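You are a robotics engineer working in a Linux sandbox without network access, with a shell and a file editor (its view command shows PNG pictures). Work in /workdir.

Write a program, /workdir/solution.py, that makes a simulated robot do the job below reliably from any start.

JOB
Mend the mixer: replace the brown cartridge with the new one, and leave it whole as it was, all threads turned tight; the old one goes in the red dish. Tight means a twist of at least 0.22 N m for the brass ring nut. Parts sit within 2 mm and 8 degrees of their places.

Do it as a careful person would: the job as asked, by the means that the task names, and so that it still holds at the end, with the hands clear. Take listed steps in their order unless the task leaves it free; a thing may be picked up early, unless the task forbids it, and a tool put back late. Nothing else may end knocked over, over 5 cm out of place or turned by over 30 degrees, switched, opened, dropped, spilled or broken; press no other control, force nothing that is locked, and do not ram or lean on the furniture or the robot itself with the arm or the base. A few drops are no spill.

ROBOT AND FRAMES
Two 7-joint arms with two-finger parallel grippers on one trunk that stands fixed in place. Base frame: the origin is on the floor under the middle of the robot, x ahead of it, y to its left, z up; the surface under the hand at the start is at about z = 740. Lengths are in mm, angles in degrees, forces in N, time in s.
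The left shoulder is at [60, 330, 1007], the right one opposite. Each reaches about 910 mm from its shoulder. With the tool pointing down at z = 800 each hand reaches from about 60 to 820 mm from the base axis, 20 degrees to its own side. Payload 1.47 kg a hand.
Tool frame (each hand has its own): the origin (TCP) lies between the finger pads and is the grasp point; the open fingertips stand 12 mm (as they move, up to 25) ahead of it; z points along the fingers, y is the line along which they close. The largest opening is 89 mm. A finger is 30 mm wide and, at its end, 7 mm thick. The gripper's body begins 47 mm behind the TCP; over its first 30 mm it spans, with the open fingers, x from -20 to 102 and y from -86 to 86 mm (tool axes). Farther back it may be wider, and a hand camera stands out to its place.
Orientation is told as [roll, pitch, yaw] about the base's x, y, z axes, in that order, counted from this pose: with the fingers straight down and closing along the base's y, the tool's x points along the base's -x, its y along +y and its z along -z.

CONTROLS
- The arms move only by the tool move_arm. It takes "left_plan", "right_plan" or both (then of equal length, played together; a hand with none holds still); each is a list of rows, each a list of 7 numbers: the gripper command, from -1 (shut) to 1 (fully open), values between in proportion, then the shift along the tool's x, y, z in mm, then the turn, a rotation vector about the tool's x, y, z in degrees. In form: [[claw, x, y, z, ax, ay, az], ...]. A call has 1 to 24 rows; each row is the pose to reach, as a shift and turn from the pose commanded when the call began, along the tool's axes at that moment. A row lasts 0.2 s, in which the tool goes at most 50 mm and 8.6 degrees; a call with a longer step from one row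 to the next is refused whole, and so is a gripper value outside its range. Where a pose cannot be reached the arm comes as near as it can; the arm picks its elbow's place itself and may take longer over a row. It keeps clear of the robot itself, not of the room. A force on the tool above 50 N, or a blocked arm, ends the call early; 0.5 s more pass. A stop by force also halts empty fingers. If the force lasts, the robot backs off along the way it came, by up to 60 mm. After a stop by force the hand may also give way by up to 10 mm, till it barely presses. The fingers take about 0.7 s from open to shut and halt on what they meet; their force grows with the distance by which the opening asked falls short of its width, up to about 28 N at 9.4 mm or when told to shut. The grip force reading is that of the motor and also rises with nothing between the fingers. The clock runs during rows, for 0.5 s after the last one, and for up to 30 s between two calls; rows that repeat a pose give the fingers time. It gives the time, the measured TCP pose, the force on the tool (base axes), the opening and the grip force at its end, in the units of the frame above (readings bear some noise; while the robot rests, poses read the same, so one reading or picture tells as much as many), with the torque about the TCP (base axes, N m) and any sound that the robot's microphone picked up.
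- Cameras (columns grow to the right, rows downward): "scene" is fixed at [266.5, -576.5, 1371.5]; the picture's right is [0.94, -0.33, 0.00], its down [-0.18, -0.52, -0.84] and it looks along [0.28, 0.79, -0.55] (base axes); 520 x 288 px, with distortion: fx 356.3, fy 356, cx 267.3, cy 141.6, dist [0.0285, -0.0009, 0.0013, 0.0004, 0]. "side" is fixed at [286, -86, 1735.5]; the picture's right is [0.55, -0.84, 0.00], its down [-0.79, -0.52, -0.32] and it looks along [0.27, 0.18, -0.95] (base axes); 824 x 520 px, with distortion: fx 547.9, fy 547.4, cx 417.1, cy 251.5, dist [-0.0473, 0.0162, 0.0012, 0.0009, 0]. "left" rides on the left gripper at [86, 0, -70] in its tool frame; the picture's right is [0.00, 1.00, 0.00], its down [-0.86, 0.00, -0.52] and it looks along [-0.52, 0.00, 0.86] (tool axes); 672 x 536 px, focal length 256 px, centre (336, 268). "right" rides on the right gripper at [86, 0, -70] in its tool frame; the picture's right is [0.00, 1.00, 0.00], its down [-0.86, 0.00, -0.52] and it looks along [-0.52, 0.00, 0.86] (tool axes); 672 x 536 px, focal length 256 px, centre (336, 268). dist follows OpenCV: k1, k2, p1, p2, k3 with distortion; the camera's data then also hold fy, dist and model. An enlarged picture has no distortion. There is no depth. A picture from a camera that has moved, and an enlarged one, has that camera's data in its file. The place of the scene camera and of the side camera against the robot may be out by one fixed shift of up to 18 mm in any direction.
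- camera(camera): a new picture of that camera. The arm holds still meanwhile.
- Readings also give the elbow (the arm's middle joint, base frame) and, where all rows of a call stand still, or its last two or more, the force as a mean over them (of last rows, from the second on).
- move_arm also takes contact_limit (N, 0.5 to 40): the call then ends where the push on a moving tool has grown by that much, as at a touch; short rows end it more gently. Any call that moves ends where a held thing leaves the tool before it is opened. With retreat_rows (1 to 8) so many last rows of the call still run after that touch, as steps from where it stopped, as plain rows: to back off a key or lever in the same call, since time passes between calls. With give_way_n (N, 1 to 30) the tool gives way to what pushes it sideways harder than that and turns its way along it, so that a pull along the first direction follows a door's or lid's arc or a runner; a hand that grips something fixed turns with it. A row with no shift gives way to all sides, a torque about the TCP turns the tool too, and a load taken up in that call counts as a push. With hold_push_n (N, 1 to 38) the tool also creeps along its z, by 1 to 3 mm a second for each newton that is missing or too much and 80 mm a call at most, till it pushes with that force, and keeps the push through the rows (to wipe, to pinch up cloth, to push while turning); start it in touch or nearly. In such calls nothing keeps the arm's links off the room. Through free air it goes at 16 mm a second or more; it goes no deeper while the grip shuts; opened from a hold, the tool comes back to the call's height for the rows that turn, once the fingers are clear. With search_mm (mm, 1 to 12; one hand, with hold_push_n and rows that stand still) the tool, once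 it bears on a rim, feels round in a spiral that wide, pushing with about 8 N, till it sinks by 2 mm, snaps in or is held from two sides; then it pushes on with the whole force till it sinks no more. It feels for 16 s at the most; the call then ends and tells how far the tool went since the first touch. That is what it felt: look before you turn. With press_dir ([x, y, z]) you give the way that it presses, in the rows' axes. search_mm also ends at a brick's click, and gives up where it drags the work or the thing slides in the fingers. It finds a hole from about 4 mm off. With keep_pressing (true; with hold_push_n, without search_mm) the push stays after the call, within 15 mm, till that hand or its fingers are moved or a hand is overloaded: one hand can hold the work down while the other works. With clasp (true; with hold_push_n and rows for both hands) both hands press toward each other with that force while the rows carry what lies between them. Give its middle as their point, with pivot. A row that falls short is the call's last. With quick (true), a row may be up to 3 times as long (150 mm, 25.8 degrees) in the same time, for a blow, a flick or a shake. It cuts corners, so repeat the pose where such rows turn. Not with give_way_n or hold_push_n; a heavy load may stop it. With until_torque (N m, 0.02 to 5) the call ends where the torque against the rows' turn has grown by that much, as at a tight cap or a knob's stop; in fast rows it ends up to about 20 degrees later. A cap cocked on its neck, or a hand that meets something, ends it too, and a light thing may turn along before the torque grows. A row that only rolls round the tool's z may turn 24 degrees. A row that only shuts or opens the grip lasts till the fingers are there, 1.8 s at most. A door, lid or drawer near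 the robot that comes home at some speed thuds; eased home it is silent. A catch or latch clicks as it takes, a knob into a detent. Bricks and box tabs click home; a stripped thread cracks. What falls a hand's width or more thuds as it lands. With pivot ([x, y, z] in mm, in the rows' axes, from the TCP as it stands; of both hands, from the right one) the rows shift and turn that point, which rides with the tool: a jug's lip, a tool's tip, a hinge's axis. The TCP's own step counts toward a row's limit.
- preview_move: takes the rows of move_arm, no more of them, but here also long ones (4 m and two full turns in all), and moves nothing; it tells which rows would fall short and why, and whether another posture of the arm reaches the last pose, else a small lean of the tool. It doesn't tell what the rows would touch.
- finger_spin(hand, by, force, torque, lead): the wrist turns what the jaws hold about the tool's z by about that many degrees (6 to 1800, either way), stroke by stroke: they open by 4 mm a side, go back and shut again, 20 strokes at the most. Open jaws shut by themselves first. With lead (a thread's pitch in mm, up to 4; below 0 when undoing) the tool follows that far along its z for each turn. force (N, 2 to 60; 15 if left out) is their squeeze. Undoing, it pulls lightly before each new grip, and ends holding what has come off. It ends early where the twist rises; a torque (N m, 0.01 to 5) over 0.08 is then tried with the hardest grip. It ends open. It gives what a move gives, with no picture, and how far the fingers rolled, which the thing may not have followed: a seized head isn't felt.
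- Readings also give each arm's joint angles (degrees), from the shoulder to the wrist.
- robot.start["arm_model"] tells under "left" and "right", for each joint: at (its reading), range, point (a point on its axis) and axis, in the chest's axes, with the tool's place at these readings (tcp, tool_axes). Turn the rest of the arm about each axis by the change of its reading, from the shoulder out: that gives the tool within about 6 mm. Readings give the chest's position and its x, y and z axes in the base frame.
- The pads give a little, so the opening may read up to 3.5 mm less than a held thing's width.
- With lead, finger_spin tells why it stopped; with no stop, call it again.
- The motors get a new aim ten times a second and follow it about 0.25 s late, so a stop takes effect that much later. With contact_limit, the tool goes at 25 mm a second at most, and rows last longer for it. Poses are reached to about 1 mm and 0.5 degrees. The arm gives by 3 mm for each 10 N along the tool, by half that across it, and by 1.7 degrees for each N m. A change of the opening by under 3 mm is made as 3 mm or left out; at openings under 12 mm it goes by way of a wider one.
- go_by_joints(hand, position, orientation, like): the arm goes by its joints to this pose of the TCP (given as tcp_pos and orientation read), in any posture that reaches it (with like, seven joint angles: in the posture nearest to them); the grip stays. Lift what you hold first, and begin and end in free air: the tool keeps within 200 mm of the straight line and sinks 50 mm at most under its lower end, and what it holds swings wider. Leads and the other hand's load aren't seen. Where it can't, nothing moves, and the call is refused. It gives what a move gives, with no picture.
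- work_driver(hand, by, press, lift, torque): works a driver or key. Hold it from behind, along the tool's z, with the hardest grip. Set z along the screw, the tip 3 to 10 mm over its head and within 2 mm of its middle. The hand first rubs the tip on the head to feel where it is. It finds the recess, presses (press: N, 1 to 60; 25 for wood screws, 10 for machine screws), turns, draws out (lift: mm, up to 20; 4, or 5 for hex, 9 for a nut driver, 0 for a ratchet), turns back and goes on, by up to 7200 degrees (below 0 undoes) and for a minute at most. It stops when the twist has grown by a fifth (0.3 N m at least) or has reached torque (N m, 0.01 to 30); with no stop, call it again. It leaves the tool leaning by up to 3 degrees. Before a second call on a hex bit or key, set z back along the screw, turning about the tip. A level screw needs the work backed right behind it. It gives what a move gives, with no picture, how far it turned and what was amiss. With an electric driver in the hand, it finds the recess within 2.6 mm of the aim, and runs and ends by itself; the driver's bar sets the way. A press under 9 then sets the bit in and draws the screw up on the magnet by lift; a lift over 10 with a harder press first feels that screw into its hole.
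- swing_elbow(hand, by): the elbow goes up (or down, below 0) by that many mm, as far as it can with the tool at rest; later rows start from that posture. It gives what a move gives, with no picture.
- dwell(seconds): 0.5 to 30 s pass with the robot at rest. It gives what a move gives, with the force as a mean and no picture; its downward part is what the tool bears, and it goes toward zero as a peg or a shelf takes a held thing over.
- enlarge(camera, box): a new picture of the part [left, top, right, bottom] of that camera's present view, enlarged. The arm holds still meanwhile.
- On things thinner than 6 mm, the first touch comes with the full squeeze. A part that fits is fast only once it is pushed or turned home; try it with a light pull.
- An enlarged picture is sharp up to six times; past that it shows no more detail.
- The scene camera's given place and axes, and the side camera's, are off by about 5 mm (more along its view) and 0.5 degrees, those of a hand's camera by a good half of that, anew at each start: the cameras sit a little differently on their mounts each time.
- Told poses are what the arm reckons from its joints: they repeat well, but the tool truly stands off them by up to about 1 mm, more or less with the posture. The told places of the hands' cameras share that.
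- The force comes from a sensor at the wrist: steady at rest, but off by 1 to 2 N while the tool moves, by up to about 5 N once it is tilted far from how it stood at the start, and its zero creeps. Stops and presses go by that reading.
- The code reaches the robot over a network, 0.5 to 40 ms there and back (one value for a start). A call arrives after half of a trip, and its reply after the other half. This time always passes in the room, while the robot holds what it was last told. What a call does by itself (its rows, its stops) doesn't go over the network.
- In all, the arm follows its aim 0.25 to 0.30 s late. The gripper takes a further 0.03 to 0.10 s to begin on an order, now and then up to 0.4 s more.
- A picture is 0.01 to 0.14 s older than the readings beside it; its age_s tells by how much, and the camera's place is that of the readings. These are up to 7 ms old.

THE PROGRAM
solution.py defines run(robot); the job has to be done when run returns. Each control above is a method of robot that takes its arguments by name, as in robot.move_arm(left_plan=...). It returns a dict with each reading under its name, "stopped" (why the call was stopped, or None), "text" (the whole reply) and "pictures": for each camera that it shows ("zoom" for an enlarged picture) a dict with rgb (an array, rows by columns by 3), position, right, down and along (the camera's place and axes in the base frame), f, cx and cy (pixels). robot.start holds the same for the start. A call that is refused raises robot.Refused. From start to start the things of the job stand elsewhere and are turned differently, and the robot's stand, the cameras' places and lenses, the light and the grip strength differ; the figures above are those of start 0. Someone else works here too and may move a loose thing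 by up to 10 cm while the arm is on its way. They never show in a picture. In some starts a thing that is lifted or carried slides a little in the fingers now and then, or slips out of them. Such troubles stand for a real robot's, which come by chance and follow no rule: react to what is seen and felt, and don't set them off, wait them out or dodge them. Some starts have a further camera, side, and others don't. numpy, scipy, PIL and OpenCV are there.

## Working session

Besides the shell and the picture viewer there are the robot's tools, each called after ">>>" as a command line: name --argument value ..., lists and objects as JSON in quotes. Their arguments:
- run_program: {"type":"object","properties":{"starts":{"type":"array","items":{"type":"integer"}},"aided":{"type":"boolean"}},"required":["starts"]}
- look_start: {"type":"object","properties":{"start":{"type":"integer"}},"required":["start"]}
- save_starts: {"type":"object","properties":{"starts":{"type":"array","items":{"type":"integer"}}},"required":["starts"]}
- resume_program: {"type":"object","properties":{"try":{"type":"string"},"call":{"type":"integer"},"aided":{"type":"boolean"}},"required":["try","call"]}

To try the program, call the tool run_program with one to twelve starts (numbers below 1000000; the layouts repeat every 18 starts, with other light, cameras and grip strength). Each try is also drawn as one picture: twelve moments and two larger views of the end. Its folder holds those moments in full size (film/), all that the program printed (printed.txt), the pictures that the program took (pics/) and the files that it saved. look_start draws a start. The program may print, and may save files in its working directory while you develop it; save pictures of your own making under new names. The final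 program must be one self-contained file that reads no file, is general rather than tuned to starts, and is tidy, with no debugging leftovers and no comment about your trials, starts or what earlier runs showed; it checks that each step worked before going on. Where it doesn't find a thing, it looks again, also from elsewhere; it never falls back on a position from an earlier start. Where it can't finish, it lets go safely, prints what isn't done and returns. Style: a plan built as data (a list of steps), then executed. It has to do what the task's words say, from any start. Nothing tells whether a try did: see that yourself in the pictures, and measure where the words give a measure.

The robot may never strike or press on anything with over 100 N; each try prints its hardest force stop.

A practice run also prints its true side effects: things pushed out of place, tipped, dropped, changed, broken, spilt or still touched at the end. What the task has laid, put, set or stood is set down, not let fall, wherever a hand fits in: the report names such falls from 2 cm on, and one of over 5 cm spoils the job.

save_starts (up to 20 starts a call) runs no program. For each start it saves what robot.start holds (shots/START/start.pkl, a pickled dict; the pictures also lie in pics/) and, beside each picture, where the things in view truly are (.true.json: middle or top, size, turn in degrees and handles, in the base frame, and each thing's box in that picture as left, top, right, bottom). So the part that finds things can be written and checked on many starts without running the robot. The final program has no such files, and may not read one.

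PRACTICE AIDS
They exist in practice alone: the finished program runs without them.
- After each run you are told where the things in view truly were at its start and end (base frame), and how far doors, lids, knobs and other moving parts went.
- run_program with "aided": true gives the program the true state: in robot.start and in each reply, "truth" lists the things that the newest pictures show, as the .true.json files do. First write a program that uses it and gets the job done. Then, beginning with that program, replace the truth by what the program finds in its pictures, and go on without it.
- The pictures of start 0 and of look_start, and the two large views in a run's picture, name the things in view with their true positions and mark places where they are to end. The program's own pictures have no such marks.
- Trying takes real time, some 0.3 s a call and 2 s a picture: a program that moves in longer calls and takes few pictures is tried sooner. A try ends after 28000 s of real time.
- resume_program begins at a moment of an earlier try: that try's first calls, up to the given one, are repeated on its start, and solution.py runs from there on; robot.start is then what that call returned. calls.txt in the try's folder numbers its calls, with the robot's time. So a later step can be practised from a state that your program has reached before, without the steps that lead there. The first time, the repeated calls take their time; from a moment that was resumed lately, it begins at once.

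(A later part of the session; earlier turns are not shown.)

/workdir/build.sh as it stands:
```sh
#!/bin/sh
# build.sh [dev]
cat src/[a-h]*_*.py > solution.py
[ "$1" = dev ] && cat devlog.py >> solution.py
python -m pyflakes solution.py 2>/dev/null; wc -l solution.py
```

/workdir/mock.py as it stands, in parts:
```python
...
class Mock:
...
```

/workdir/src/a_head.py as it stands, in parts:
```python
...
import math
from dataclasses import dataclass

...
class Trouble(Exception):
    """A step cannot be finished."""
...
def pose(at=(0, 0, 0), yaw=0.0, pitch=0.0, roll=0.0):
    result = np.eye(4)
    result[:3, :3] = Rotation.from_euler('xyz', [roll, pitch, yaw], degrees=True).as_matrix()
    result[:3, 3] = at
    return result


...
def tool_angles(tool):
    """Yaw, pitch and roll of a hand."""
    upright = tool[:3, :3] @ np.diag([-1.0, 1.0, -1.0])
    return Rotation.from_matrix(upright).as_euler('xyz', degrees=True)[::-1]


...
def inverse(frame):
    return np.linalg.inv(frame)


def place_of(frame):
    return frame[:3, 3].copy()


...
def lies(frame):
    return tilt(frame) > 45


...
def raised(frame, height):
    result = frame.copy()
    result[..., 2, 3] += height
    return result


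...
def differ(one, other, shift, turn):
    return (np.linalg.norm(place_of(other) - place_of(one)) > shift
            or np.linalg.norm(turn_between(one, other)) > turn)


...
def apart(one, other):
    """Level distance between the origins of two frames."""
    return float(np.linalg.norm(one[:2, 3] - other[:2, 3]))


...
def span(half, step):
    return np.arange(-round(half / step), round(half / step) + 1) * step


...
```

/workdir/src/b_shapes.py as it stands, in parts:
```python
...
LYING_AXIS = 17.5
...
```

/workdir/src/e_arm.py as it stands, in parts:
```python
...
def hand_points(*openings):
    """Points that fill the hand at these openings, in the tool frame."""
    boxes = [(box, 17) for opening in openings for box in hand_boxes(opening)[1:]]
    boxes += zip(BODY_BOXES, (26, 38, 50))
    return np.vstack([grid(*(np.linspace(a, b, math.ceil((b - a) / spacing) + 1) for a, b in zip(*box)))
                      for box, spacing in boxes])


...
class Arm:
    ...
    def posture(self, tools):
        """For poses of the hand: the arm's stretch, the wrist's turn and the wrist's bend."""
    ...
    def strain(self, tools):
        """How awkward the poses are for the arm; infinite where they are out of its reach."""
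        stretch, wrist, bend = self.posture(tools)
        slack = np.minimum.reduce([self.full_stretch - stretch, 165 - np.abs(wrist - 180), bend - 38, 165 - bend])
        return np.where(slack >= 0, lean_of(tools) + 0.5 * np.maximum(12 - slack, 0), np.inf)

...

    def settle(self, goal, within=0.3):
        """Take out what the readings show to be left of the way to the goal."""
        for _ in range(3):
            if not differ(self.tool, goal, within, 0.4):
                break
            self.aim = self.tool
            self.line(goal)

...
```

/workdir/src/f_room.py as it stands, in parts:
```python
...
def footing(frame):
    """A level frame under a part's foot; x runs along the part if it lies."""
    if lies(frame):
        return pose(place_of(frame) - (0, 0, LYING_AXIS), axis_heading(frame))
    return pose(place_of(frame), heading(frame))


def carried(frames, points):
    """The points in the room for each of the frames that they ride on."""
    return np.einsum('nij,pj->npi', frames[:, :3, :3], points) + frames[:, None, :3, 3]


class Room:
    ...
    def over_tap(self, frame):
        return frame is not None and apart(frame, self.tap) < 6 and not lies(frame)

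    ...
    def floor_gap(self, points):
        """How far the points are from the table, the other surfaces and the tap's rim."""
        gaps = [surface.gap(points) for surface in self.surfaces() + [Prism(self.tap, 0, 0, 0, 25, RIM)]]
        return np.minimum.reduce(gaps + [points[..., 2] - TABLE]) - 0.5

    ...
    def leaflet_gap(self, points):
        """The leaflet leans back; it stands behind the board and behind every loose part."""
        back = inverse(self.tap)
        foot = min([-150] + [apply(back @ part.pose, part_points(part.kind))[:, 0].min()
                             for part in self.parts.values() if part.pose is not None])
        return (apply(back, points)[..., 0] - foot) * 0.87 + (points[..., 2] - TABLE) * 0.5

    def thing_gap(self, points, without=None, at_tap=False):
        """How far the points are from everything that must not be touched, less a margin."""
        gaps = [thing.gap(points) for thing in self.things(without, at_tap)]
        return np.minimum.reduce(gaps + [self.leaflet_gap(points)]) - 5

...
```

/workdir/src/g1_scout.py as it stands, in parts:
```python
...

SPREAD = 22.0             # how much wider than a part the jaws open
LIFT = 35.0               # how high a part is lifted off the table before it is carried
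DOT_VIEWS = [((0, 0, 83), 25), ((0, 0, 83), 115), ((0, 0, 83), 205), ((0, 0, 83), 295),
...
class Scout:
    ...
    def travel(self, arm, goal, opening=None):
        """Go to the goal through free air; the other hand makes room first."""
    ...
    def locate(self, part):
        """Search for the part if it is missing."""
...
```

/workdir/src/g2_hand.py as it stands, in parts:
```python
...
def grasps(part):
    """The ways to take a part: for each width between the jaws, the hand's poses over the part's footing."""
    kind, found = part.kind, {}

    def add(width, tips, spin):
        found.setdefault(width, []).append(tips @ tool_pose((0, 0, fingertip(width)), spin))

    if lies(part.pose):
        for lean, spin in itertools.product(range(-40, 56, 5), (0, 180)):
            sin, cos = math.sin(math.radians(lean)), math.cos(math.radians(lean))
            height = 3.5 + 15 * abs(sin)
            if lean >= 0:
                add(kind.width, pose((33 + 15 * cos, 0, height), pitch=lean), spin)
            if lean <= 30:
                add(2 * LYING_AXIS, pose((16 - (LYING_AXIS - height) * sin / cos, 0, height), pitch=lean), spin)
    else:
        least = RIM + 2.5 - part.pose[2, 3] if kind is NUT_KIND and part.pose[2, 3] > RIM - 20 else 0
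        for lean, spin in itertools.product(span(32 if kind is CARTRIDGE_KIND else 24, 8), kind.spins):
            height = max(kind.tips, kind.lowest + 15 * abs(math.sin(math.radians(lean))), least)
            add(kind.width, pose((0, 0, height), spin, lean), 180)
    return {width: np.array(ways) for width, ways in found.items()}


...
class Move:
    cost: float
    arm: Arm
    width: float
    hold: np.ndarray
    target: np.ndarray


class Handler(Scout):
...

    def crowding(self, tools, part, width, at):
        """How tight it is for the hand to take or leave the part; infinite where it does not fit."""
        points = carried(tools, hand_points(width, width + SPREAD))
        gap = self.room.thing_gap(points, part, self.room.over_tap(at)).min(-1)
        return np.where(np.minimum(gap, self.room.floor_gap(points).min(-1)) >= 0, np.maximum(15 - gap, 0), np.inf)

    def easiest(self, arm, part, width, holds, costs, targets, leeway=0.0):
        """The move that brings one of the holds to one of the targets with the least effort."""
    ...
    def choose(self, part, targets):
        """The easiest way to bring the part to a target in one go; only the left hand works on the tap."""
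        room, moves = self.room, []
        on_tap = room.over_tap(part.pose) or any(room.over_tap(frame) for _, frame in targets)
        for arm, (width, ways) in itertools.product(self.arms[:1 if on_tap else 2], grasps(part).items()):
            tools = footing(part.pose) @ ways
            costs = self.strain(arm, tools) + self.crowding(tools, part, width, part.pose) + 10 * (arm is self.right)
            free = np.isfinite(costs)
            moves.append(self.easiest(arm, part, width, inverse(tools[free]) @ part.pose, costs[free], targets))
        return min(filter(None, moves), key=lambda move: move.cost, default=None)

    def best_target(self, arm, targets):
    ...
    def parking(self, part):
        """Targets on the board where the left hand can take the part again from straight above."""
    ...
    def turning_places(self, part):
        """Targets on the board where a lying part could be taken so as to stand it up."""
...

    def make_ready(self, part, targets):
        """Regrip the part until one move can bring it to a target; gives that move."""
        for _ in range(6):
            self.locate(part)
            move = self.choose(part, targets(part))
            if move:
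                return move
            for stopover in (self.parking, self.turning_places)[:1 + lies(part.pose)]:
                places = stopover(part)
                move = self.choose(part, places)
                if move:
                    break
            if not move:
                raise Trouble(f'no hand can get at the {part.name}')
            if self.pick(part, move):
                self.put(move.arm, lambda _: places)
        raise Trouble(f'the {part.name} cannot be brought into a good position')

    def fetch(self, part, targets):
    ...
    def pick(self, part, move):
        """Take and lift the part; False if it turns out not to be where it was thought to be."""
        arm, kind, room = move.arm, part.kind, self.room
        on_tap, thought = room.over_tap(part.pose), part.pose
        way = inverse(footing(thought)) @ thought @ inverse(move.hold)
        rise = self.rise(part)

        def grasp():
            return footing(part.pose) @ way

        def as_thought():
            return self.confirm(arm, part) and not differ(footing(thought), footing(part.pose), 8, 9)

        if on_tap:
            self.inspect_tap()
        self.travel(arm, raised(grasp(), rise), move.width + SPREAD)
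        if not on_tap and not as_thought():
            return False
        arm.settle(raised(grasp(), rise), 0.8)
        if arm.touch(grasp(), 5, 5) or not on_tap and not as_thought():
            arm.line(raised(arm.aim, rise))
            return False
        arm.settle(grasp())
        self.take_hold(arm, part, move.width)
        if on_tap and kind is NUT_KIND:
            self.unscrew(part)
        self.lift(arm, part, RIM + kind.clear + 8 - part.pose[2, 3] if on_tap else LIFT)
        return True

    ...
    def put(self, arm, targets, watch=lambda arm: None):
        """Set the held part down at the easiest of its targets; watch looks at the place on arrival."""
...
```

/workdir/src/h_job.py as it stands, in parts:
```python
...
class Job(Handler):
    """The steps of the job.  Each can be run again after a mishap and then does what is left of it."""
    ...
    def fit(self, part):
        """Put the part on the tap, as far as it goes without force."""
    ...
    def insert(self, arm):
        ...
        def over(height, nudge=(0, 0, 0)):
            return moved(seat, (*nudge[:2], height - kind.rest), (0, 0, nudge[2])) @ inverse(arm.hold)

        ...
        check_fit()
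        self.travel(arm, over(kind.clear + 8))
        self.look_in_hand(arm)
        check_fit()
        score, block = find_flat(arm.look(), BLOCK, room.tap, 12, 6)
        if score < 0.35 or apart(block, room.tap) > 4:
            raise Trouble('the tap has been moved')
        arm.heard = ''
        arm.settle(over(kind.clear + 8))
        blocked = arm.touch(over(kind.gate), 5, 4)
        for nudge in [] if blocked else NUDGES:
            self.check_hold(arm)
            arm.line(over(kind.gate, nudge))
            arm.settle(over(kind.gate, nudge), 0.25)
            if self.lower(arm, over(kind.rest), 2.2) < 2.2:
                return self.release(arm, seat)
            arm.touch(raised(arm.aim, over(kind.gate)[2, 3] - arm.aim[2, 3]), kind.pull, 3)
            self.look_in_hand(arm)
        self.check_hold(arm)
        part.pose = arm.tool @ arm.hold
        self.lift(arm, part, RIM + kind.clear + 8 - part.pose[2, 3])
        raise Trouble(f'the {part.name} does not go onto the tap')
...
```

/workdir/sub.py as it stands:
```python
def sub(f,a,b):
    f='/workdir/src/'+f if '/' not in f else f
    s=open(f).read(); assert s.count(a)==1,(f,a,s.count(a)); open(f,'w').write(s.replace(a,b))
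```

```bash
cd /workdir && python - <<'E'
from sub import sub
sub('g1_scout.py','''SPREAD = 22.0             # how much wider than a part the jaws open
''','''SPREAD = 22.0             # how much wider than a part the jaws open,
NARROW_SPREAD = 9.0       # and how much where other things stand close by
''')
sub('g2_hand.py','''    width: float
    hold: np.ndarray
    target: np.ndarray
''','''    width: float
    hold: np.ndarray
    target: np.ndarray
    spread: float = SPREAD
''')
sub('g2_hand.py','''    def crowding(self, tools, part, width, at):
        """How tight it is for the hand to take or leave the part; infinite where it does not fit."""
        points = carried(tools, hand_points(width, width + SPREAD))
        gap = self.room.thing_gap(points, part, self.room.over_tap(at)).min(-1)
        return np.where(np.minimum(gap, self.room.floor_gap(points).min(-1)) >= 0, np.maximum(15 - gap, 0), np.inf)
''','''    def crowding(self, tools, part, width, at, spread=SPREAD):
        """How tight it is for the hand to take or leave the part; infinite where it does not fit."""
        points = carried(tools, hand_points(width, width + spread))
        gap = self.room.thing_gap(points, part, self.room.over_tap(at)).min(-1)
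        fits = (gap >= -2) & (self.room.floor_gap(points).min(-1) >= 0)
        return np.where(fits, np.interp(gap, [-2, 3, 15], [40, 12, 0]) + SPREAD - spread, np.inf)
''')
sub('g2_hand.py','''            costs = self.strain(arm, tools) + self.crowding(tools, part, width, part.pose) + 10 * (arm is self.right)
            free = np.isfinite(costs)
            moves.append(self.easiest(arm, part, width, inverse(tools[free]) @ part.pose, costs[free], targets))
        return min(filter(None, moves), key=lambda move: move.cost, default=None)
''','''            for spread in (SPREAD, NARROW_SPREAD):
                costs = self.strain(arm, tools) + self.crowding(tools, part, width, part.pose, spread)
                costs, free = costs + 10 * (arm is self.right), np.isfinite(costs)
                move = self.easiest(arm, part, width, inverse(tools[free]) @ part.pose, costs[free], targets)
                if move:
                    moves.append(replace(move, spread=spread))
        return min(moves, key=lambda move: move.cost, default=None)
''')
sub('a_head.py','from dataclasses import dataclass','from dataclasses import dataclass, replace')
sub('g2_hand.py','''    def make_ready(self, part, targets):
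        """Regrip the part until one move can bring it to a target; gives that move."""
        for _ in range(6):
            self.locate(part)
            move = self.choose(part, targets(part))
            if move:
                return move
            for stopover in (self.parking, self.turning_places)[:1 + lies(part.pose)]:
                places = stopover(part)
                move = self.choose(part, places)
                if move:
                    break
            if not move:
                raise Trouble(f'no hand can get at the {part.name}')
            if self.pick(part, move):
                self.put(move.arm, lambda _: places)
        raise Trouble(f'the {part.name} cannot be brought into a good position')
''','''    def stopovers(self, part):
        """What can be moved where to make the part easier to take: the part itself, or its neighbours."""
        yield part, self.parking(part)
        if lies(part.pose):
            yield part, self.turning_places(part)
        loose = [other for other in self.room.parts.values() if other is not part and other.pose is not None
                 and not self.room.over_tap(other.pose) and apart(other.pose, part.pose) < 130]
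        for other in sorted(loose, key=lambda other: apart(other.pose, part.pose)):
            yield other, [place for place in self.parking(other) if apart(place[1], other.pose) > 40]

    def make_ready(self, part, targets):
        """Rearrange things until one move can bring the part to a target; gives that move."""
        for _ in range(6):
            self.locate(part)
            move = self.choose(part, targets(part))
            if move:
                return move
            for thing, places in self.stopovers(part):
                move = self.choose(thing, places)
                if move:
                    break
            else:
                raise Trouble(f'no hand can get at the {part.name}')
            if self.pick(thing, move):
                self.put(move.arm, lambda _: places)
            self.locate(thing)
        raise Trouble(f'the {part.name} cannot be brought into a good position')
''')
sub('g2_hand.py','self.travel(arm, raised(grasp(), rise), move.width + SPREAD)','self.travel(arm, raised(grasp(), rise), move.width + move.spread)')
sub('e_arm.py','def settle(self, goal, within=0.3):','def settle(self, goal, within=0.7):')
sub('e_arm.py','if not differ(self.tool, goal, within, 0.4):','if not differ(self.tool, goal, within, 0.6):')
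sub('g2_hand.py','        arm.settle(raised(grasp(), rise), 0.8)\n','        arm.settle(raised(grasp(), rise), 1.2)\n')
sub('h_job.py','        arm.settle(over(kind.clear + 8))\n','        arm.settle(over(kind.clear + 8), 1.2)\n')
sub('h_job.py','arm.settle(over(kind.gate, nudge), 0.25)','arm.settle(over(kind.gate, nudge), 0.5)')
E
cat > t18.py <<'E'
exec(open('mock.py').read().split("exec(open('devlog.py')")[0])
for st in map(int,sys.argv[1:]):
    M=Mock(st);j=Job(M);R=j.room;R.tap,R.board,R.dish=M.tap,M.board,M.dish
    for p in R.parts.values(): p.pose=M.P[p.name]
    part=R.parts['new'];print(st,place_of(part.pose),len(j.turning_places(part)))
    for arm in j.arms:
      for wd,W in grasps(part).items():
        tools=footing(part.pose)@W;s,w,b=arm.posture(tools);s2=arm.posture(raised(tools,50))[0]
        pts=carried(tools,hand_points(wd,wd+22));tg=R.thing_gap(pts,part).min(-1);fg=R.floor_gap(pts).min(-1);lg=R.leaflet_gap(pts).min(-1)
        for k in range(len(W)):
            if s[k]<660: print('  ',arm.side,wd,tool_angles(tools[k]).round(),'s %.0f %.0f w %.0f b %.0f thing %.0f floor %.1f leaf %.0f'%(s[k],s2[k],w[k],b[k],tg[k],fg[k],lg[k]))
E
python t18.py 17; python mont.py v/a.png 2 1 shots/17/pics/*left.png shots/17/pics/*scene.png
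```

```text
17 [770.07  51.37 757.5 ] 41
   left 35.0 [-19. -40.   0.] s 558 552 w 10 b 12 thing -22 floor -16.1 leaf 41
   left 35.0 [161.  40.  -0.] s 558 552 w 190 b 12 thing -14 floor -8.8 leaf 41
   left 35.0 [-19. -35.  -0.] s 570 565 w 6 b 21 thing -21 floor -16.0 leaf 39
   left 35.0 [161.  35.  -0.] s 570 565 w 186 b 21 thing -17 floor -4.5 leaf 39
   left 35.0 [-19. -30.   0.] s 584 581 w 5 b 31 thing -23 floor -15.6 leaf 37
   left 35.0 [161.  30.  -0.] s 584 581 w 185 b 31 thing -23 floor 0.5 leaf 37
   left 35.0 [-19. -25.   0.] s 600 599 w 4 b 40 thing -22 floor -16.1 leaf 35
   left 35.0 [161.  25.  -0.] s 600 599 w 184 b 40 thing -13 floor -0.2 leaf 32
   left 35.0 [-19. -20.   0.] s 618 618 w 3 b 51 thing -21 floor -15.5 leaf 34
   left 35.0 [161.  20.   0.] s 618 618 w 183 b 51 thing -1 floor -0.5 leaf 21
   left 35.0 [-19. -15.  -0.] s 638 639 w 3 b 64 thing -18 floor -12.7 leaf 33
   left 35.0 [161.  15.  -0.] s 638 639 w 183 b 64 thing 5 floor -0.5 leaf 10
   left 35.0 [-19. -10.  -0.] s 659 660 w 3 b 79 thing -14 floor -8.0 leaf 32
   left 35.0 [161.  10.  -0.] s 659 660 w 183 b 79 thing -5 floor -0.5 leaf -0
   right 35.0 [-19. -40.   0.] s 643 639 w 71 b 57 thing -22 floor -16.1 leaf 41
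   right 35.0 [161.  40.  -0.] s 643 639 w 251 b 57 thing -14 floor -8.8 leaf 41
   right 35.0 [-19. -35.  -0.] s 651 649 w 62 b 66 thing -21 floor -16.0 leaf 39
   right 35.0 [161.  35.  -0.] s 651 649 w 242 b 66 thing -17 floor -4.5 leaf 39
```

View /workdir/v/a.png

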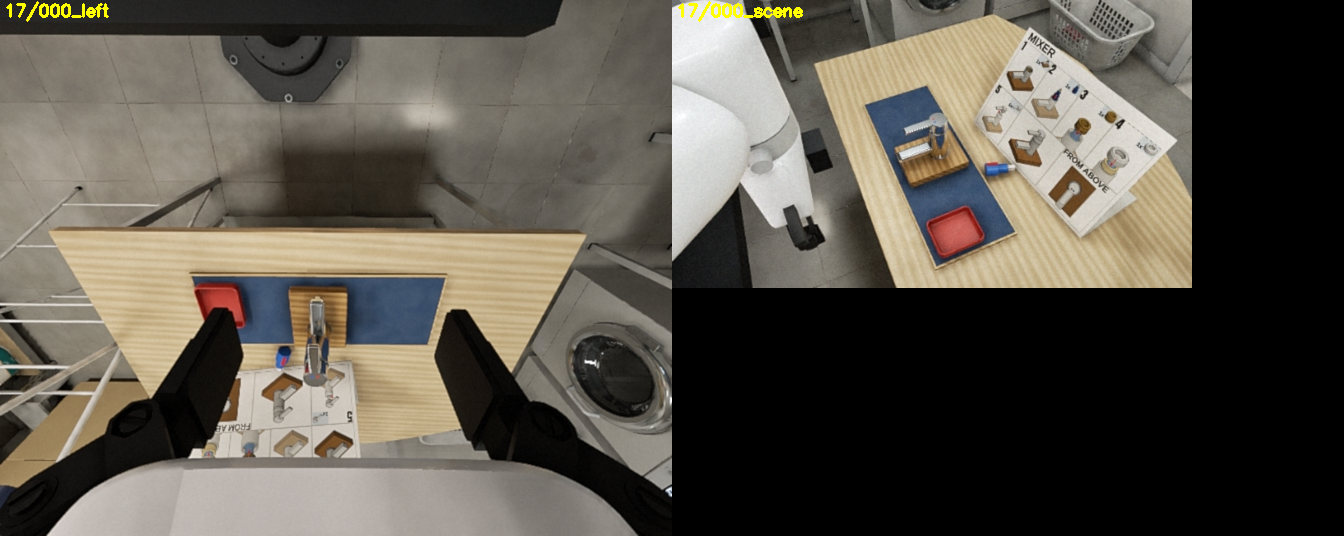

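```bash
cd /workdir && python - <<'E'
from sub import sub
sub('g2_hand.py','''        for lean, spin in itertools.product(range(-40, 56, 5), (0, 180)):
            sin, cos = math.sin(math.radians(lean)), math.cos(math.radians(lean))
            height = 3.5 + 15 * abs(sin)
            if lean >= 0:
                add(kind.width, pose((33 + 15 * cos, 0, height), pitch=lean), spin)
            if lean <= 30:
                add(2 * LYING_AXIS, pose((16 - (LYING_AXIS - height) * sin / cos, 0, height), pitch=lean), spin)
''','''        for lean, spin in itertools.product(span(54, 3), (0, 180)):
            sin, cos = math.sin(math.radians(lean)), math.cos(math.radians(lean))
            low = 3.5 + 15 * abs(sin)
            if lean >= 0:
                add(kind.width, pose((33 + 15 * cos, 0, low), pitch=lean), spin)
            for height in (low, low + 7):
                if height < LYING_AXIS - 2:
                    add(2 * LYING_AXIS, pose((16 - (LYING_AXIS - height) * sin / cos, 0, height), pitch=lean), spin)
''')
E
python mock.py 17 && grep -E "choose|turning" /tmp/trace.txt | head -12 | cut -c1-200; python mock.py 4 && grep -E "choose|turning" /tmp/trace.txt | head -6| cut -c1-200;python mock.py 8 && grep -E "choose|turning" /tmp/trace.txt | head -6| cut -c1-200
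```

```text
The mixer is mended and the old cartridge is in the dish.
17 t 468 cpu 7 picks 8 []
  20   30.4   choose(new cartridge, list1) -> None
  20   30.4   choose(new cartridge, list288) -> None
  20   30.4   turning_places(new cartridge) -> list41
  20   30.4   choose(new cartridge, list41) -> Move(103 left hold P[3.6, 20.4, 10.4, -100.0, 75.0] -> P[674.5, 280.4, 766.5, 81.0, 90.0])
  36   56.1   choose(new cartridge, list1) -> None
  36   56.1   choose(new cartridge, list288) -> Move(103 left hold T[2.6, 14.6, 55.1, 80.0, 72.0, -0.0] -> P[680.0, 290.0, 749.0, 40.0, 0.0])
  51   77.9   choose(new cartridge, list1) -> Move(8 left hold T[0.0, -0.0, 66.4, -165.0, -0.0, -0.0] -> P[677.0, 140.0, 819.0, 180.0, 0.0])
  51   77.9   choose(lever, list300) -> Move(11 left hold T[0.0, 0.0, 28.2, -165.0, 0.0, 0.0] -> P[580.0, 315.0, 749.0, -165.0, 0.0])
  67  102.0   choose(dome, list288) -> Move(18 left hold T[0.0, 0.0, 28.4, -165.0, 0.0, 0.0] -> P[680.0, 390.0, 749.0, 20.0, 0.0])
  83  127.3   choose(ring nut, list288) -> Move(24 left hold T[0.0, 0.0, 35.0, -150.0, 0.0, 0.0] -> P[630.0, 390.0, 749.0, 40.0, 0.0])
 134  207.1   choose(old cartridge, list324) -> Move(5 left hold T[0.0, 0.0, 66.4, -165.0, 0.0, 0.0] -> P[625.0, -72.0, 753.0, 160.0, 0.0])
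 157  239.0   choose(new cartridge, list1) -> Move(7 left hold T[0.0, -0.0, 66.4, -15.0, 0.0, 0.0] -> P[677.0, 140.0, 819.0, 180.0, 0.0])
The mixer is mended and the old cartridge is in the dish.
4 t 488 cpu 7 picks 8 []
  20   30.4   choose(new cartridge, list1) -> None
  20   30.4   choose(new cartridge, list288) -> None
  20   30.4   turning_places(new cartridge) -> list41
  20   30.4   choose(new cartridge, list41) -> Move(123 left hold P[2.6, 14.6, 8.4, -100.0, 63.0] -> P[611.1, 280.5, 766.5, 100.0, 90.0])
  36   57.9   choose(new cartridge, list1) -> None
  36   57.9   choose(new cartridge, list288) -> Move(103 left hold T[2.3, 12.9, 62.4, -100.0, -36.0, 0.0] -> P[655.0, 290.0, 749.0, -20.0, 0.0])
The mixer is mended and the old cartridge is in the dish.
8 t 482 cpu 10 picks 8 []
  20   29.8   choose(new cartridge, list1) -> None
  20   29.8   choose(new cartridge, list288) -> None cpu 2.7
  20   29.8   turning_places(new cartridge) -> list78
  20   29.8   choose(new cartridge, list78) -> Move(55 left hold P[3.1, 17.4, 16.0, -100.0, 90.0] -> P[565.2, 333.3, 766.5, 65.0, 90.0])
  34   48.9   choose(new cartridge, list1) -> None
  34   48.9   choose(new cartridge, list288) -> Move(102 left hold T[2.3, 13.0, 32.3, -100.0, -39.0, 0.0] -> P[505.0, 340.0, 749.0, -60.0, 0.0])
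```

```bash
cd /workdir && ./build.sh dev
```

```text
1683 solution.py
```

>>> run_program --starts '[0,17,4,8]'

```text
start 0: the program ran to its end; ended at 515 s after 311 calls; force stops 0; side effects: none; picture: runs/012_start0/film.png
truly, at the start (base frame, mm): new cartridge middle [554.0, -15.0, 787.0], turned -21.0 degrees; chrome dome cover middle [577.0, 90.0, 867.0], turned -90.0 degrees; chrome mixer lever middle [546.0, 90.0, 891.0], turned -90.0 degrees; red dish top [525.0, -122.0, 753.0], turned -90.0 degrees; mixer tap body middle [553.0, 90.0, 803.0], turned -90.0 degrees; blue work board middle [555.0, 90.0, 744.0], turned -90.0 degrees; red dish middle [525.0, -122.0, 760.0], turned -90.0 degrees
truly, at the end (base frame, mm): new cartridge middle [578.0, 90.0, 857.0], turned -90.0 degrees; chrome dome cover middle [578.0, 90.0, 867.0], turned -90.0 degrees; chrome mixer lever middle [547.0, 90.0, 891.0], turned -90.0 degrees; brown cartridge middle [525.0, -123.0, 791.0], turned -120.0 degrees; red dish top [525.0, -122.0, 753.0], turned -90.0 degrees; yellow duster middle [570.0, -657.0, 979.0], its own corners [[563.0, -557.0, 892.0], [556.0, -751.0, 898.0], [587.0, -746.0, 898.0], [572.0, -557.0, 905.0]], 8% lying open; red dish middle [525.0, -122.0, 760.0], turned -90.0 degrees
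The mixer is mended and the old cartridge is in the dish.

start 17: the program ran to its end; ended at 861 s after 521 calls; force stops 0; side effects: none; picture: runs/012_start17/film.png
truly, at the start (base frame, mm): new cartridge middle [806.0, 39.0, 758.0], turned -109.0 degrees; chrome dome cover middle [677.0, 140.0, 867.0], turned -90.0 degrees; chrome mixer lever middle [646.0, 140.0, 891.0], turned -90.0 degrees; red dish top [625.0, -72.0, 753.0], turned -90.0 degrees
truly, at the end (base frame, mm): new cartridge middle [676.0, 139.0, 857.0], turned -92.0 degrees; chrome dome cover middle [678.0, 139.0, 867.0], turned 95.0 degrees; chrome mixer lever middle [646.0, 140.0, 891.0], turned -91.0 degrees; brown cartridge middle [626.0, -71.0, 791.0], turned -108.0 degrees; red dish top [625.0, -72.0, 753.0], turned -90.0 degrees
stand the new cartridge ready: the new cartridge cannot be brought into a good position
stand the new cartridge ready: the new cartridge cannot be brought into a good position
set the new cartridge in: the new cartridge slipped out of the fingers
The mixer is mended and the old cartridge is in the dish.

start 4: the program ran to its end; ended at 58 s after 28 calls; force stops 0; side effects: none; picture: runs/012_start4/film.png
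truly, at the start (base frame, mm): new cartridge middle [822.0, 1.0, 757.0], turned 89.0 degrees; chrome dome cover middle [677.0, 140.0, 867.0], turned -90.0 degrees; chrome mixer lever middle [646.0, 140.0, 891.0], turned -90.0 degrees; red dish top [714.0, -78.0, 753.0], turned 81.0 degrees
truly, at the end (base frame, mm): new cartridge middle [822.0, 1.0, 757.0], turned 89.0 degrees; chrome dome cover middle [677.0, 140.0, 867.0], turned -90.0 degrees; chrome mixer lever middle [646.0, 140.0, 891.0], turned -90.0 degrees; red dish top [714.0, -78.0, 753.0], turned 81.0 degrees
find the red dish: the left hand fell short
find the red dish: the left hand fell short
Not done: find the red dish; stand the new cartridge ready; pull off the lever; pull off the dome; unscrew the ring nut; put the old cartridge in the dish; set the new cartridge in; screw the ring nut tight; snap the dome on; snap the lever on; see that the old cartridge is in the dish.

start 8: the program ran to its end; ended at 113 s after 51 calls; force stops 0; side effects: none; picture: runs/012_start8/film.png
truly, at the start (base frame, mm): new cartridge middle [681.0, -17.0, 757.0], turned 95.0 degrees; chrome dome cover middle [527.0, 190.0, 867.0], turned -90.0 degrees; chrome mixer lever middle [496.0, 190.0, 891.0], turned -90.0 degrees; red dish top [475.0, -22.0, 753.0], turned -90.0 degrees; red dish middle [475.0, -22.0, 760.0], turned -90.0 degrees; mixer tap body middle [503.0, 190.0, 803.0], turned -90.0 degrees; blue work board middle [505.0, 190.0, 744.0], turned -90.0 degrees
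truly, at the end (base frame, mm): new cartridge middle [681.0, -17.0, 757.0], turned 95.0 degrees; chrome dome cover middle [527.0, 190.0, 867.0], turned -90.0 degrees; chrome mixer lever middle [496.0, 190.0, 891.0], turned -90.0 degrees; red dish top [475.0, -22.0, 753.0], turned -90.0 degrees; yellow duster middle [520.0, -557.0, 979.0], its own corners [[513.0, -456.0, 892.0], [507.0, -650.0, 898.0], [538.0, -646.0, 898.0], [522.0, -457.0, 905.0]], 8% lying open; mixer tap body middle [503.0, 190.0, 803.0], turned -90.0 degrees; blue work board middle [505.0, 190.0, 744.0], turned -90.0 degrees
stand the new cartridge ready: the left hand fell short
stand the new cartridge ready: the left hand fell short
stand the new cartridge ready: the left hand fell short
stand the new cartridge ready: the left hand fell short
stand the new cartridge ready: the left hand fell short
stand the new cartridge ready: the left hand fell short
Not done: stand the new cartridge ready; pull off the lever; pull off the dome; unscrew the ring nut; put the old cartridge in the dish; set the new cartridge in; screw the ring nut tight; snap the dome on; snap the lever on; see that the old cartridge is in the dish.
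```

```bash
cd /workdir; tail -n +22 runs/012_start4/trace.txt | cut -c1-220; echo; tail -n +22 runs/012_start8/trace.txt | head -40 | cut -c1-220
```

```text
  15   40.4 carry_out(find the red dish)
  19   48.1   settle(left, T[673.0, -9.2, 957.2, 1.3, -6.9, -4.0]) -> None at T[669.8, 3.1, 970.1, 6.7, -6.5, -4.7] w 88.8 F [0.5, -0.4, -0.7] tw 0.01 
  19   48.1   !! travel: Trouble('the left hand fell short')
  23   51.1   settle(left, T[673.0, -9.2, 957.2, 1.3, -6.9, -4.0]) -> None at T[670.3, -0.5, 965.1, 4.5, -6.7, -4.8] w 88.8 F [0.1, -0.3, -0.7] tw 0.01 
  23   51.1   !! travel: Trouble('the left hand fell short')
  23   51.1 = carry_out -> 
  23   51.1 carry_out(take the hands away)
  27   57.4   settle(left, T[330.0, 330.0, 1097.1, 30.0, 0.0, 0.0]) -> None at T[329.1, 329.2, 1097.1, 29.6, -0.2, 0.3] w 88.8 F [0.5, 0.2, 0.1] tw 0.00 
  27   57.4   travel(left, T[330.0, 330.0, 1097.1, 30.0, 0.0, 0.0], 89.00) -> None at T[329.1, 329.2, 1097.1, 29.6, -0.2, 0.3] w 88.8 F [0.5, 0.2, 0.1] tw 0.00 
  28   58.2   travel(right, T[330.0, -330.0, 1097.1, -30.0, 0.0, 0.0], 89.00) -> None at T[330.0, -330.0, 1097.2, -29.8, 0.1, 0.1] w 88.8 F [-0.2, -0.2, -0.1] tw -0.01 

  15   40.4 carry_out(find the red dish)
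  16   46.2   travel(left, T[546.2, 30.1, 959.0, -1.7, 0.0, 0.0], 89.00) -> None at T[545.4, 30.0, 959.2, -1.6, 0.0, 0.0] w 88.9 F [0.0, 0.1, 0.1] tw 0.01 
  17   46.2   find_flat(DISH, P[475.2, -22.9, 749.0, 0.3, 0.0], 48, 90) -> (0.84, P[473.8, -20.7, 749.0, 0.1, 0.0])
  17   46.2   find_dish(P[500.3, 189.3, 749.0, -179.7, 0.0]) -> (0.84, P[473.8, -20.7, 749.0, 0.1, 0.0])
  17   46.2 carry_out(stand the new cartridge ready)
  17   46.2   locate(new cartridge)
  18   47.5     travel(left, T[546.2, 30.1, 959.0, -1.7, 0.0, 0.0], 89.00) -> None at T[545.4, 29.9, 959.4, -1.7, 0.0, 0.0] w 88.9 F [0.1, 0.1, 0.2] tw 0.01 
  19   47.5     candidates(new cartridge, P[546.2, 30.1, 769.0, 179.7, 0.0], 120) -> list3
  20   47.5     find_part(new cartridge, P[642.2, -17.9, 757.5, 0.0, 90.0]) -> (0.78, P[643.8, -19.2, 757.3, 4.6, 90.1])
  21   47.5     find_part(new cartridge, P[612.2, -25.9, 766.5, 15.0, 90.0]) -> (0.28, P[615.1, -24.3, 766.5, 14.1, 90.0])
  22   47.5     find_part(new cartridge, P[620.2, -27.9, 757.5, 15.0, 90.0]) -> (0.25, P[623.0, -25.0, 757.5, 13.8, 90.0])
  22   47.5   choose(new cartridge, list1) -> None
  22   47.5   parking(new cartridge) -> list288
  22   47.5   choose(new cartridge, list288) -> None cpu 3.7
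  22   47.5   turning_places(new cartridge) -> list77
  22   47.5   choose(new cartridge, list77) -> Move(55 left hold P[-13.8, -11.2, 16.0, 39.0, 89.9] -> P[559.4, 333.1, 766.4, 64.6, 90.1])
  22   47.5   pick(new cartridge, Move(55 left hold P[-13.8, -11.2, 16.0, 39.0, 89.9] -> P[559.4, 333.1, 766.4, 64.6, 90.1]))
  26   61.6     settle(left, T[659.7, -17.9, 823.0, 4.6, 0.0, -0.0]) -> None at T[634.0, -4.5, 911.4, 3.4, -0.2, -0.1] w 56.8 F [-0.2, 0.0, 0.2] tw 0.01 
  26   61.6     !! travel: Trouble('the left hand fell short')
  26   61.6   !! pick: Trouble('the left hand fell short')
  26   61.6   locate(new cartridge)
  26   61.6   choose(new cartridge, list1) -> None
  26   61.6   parking(new cartridge) -> list288
  26   61.6   choose(new cartridge, list288) -> None cpu 4.1
  26   61.6   turning_places(new cartridge) -> list77
  26   61.6   choose(new cartridge, list77) -> Move(55 left hold P[-13.8, -11.2, 16.0, 39.0, 89.9] -> P[559.4, 333.1, 766.4, 64.6, 90.1])
  26   61.6   pick(new cartridge, Move(55 left hold P[-13.8, -11.2, 16.0, 39.0, 89.9] -> P[559.4, 333.1, 766.4, 64.6, 90.1]))
  30   71.2     settle(left, T[659.7, -17.9, 823.0, 4.6, 0.0, -0.0]) -> None at T[641.1, -4.3, 892.0, 4.4, -0.1, -0.7] w 56.8 F [0.1, -0.1, -0.2] tw 0.00 
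  30   71.2     !! travel: Trouble('the left hand fell short')
  30   71.2   !! pick: Trouble('the left hand fell short')
  30   71.2   locate(new cartridge)
  30   71.2   choose(new cartridge, list1) -> None
  30   71.2   parking(new cartridge) -> list288
  30   71.2   choose(new cartridge, list288) -> None cpu 4.0
  30   71.2   turning_places(new cartridge) -> list77
  30   71.2   choose(new cartridge, list77) -> Move(55 left hold P[-13.8, -11.2, 16.0, 39.0, 89.9] -> P[559.4, 333.1, 766.4, 64.6, 90.1])
  30   71.2   pick(new cartridge, Move(55 left hold P[-13.8, -11.2, 16.0, 39.0, 89.9] -> P[559.4, 333.1, 766.4, 64.6, 90.1]))
  34   79.8     settle(left, T[659.7, -17.9, 823.0, 4.6, 0.0, -0.0]) -> None at T[644.5, -5.0, 878.6, 4.4, -0.5, -0.7] w 56.8 F [0.0, -0.1, 0.1] tw 0.00 
  34   79.8     !! travel: Trouble('the left hand fell short')
  34   79.8   !! pick: Trouble('the left hand fell short')
```

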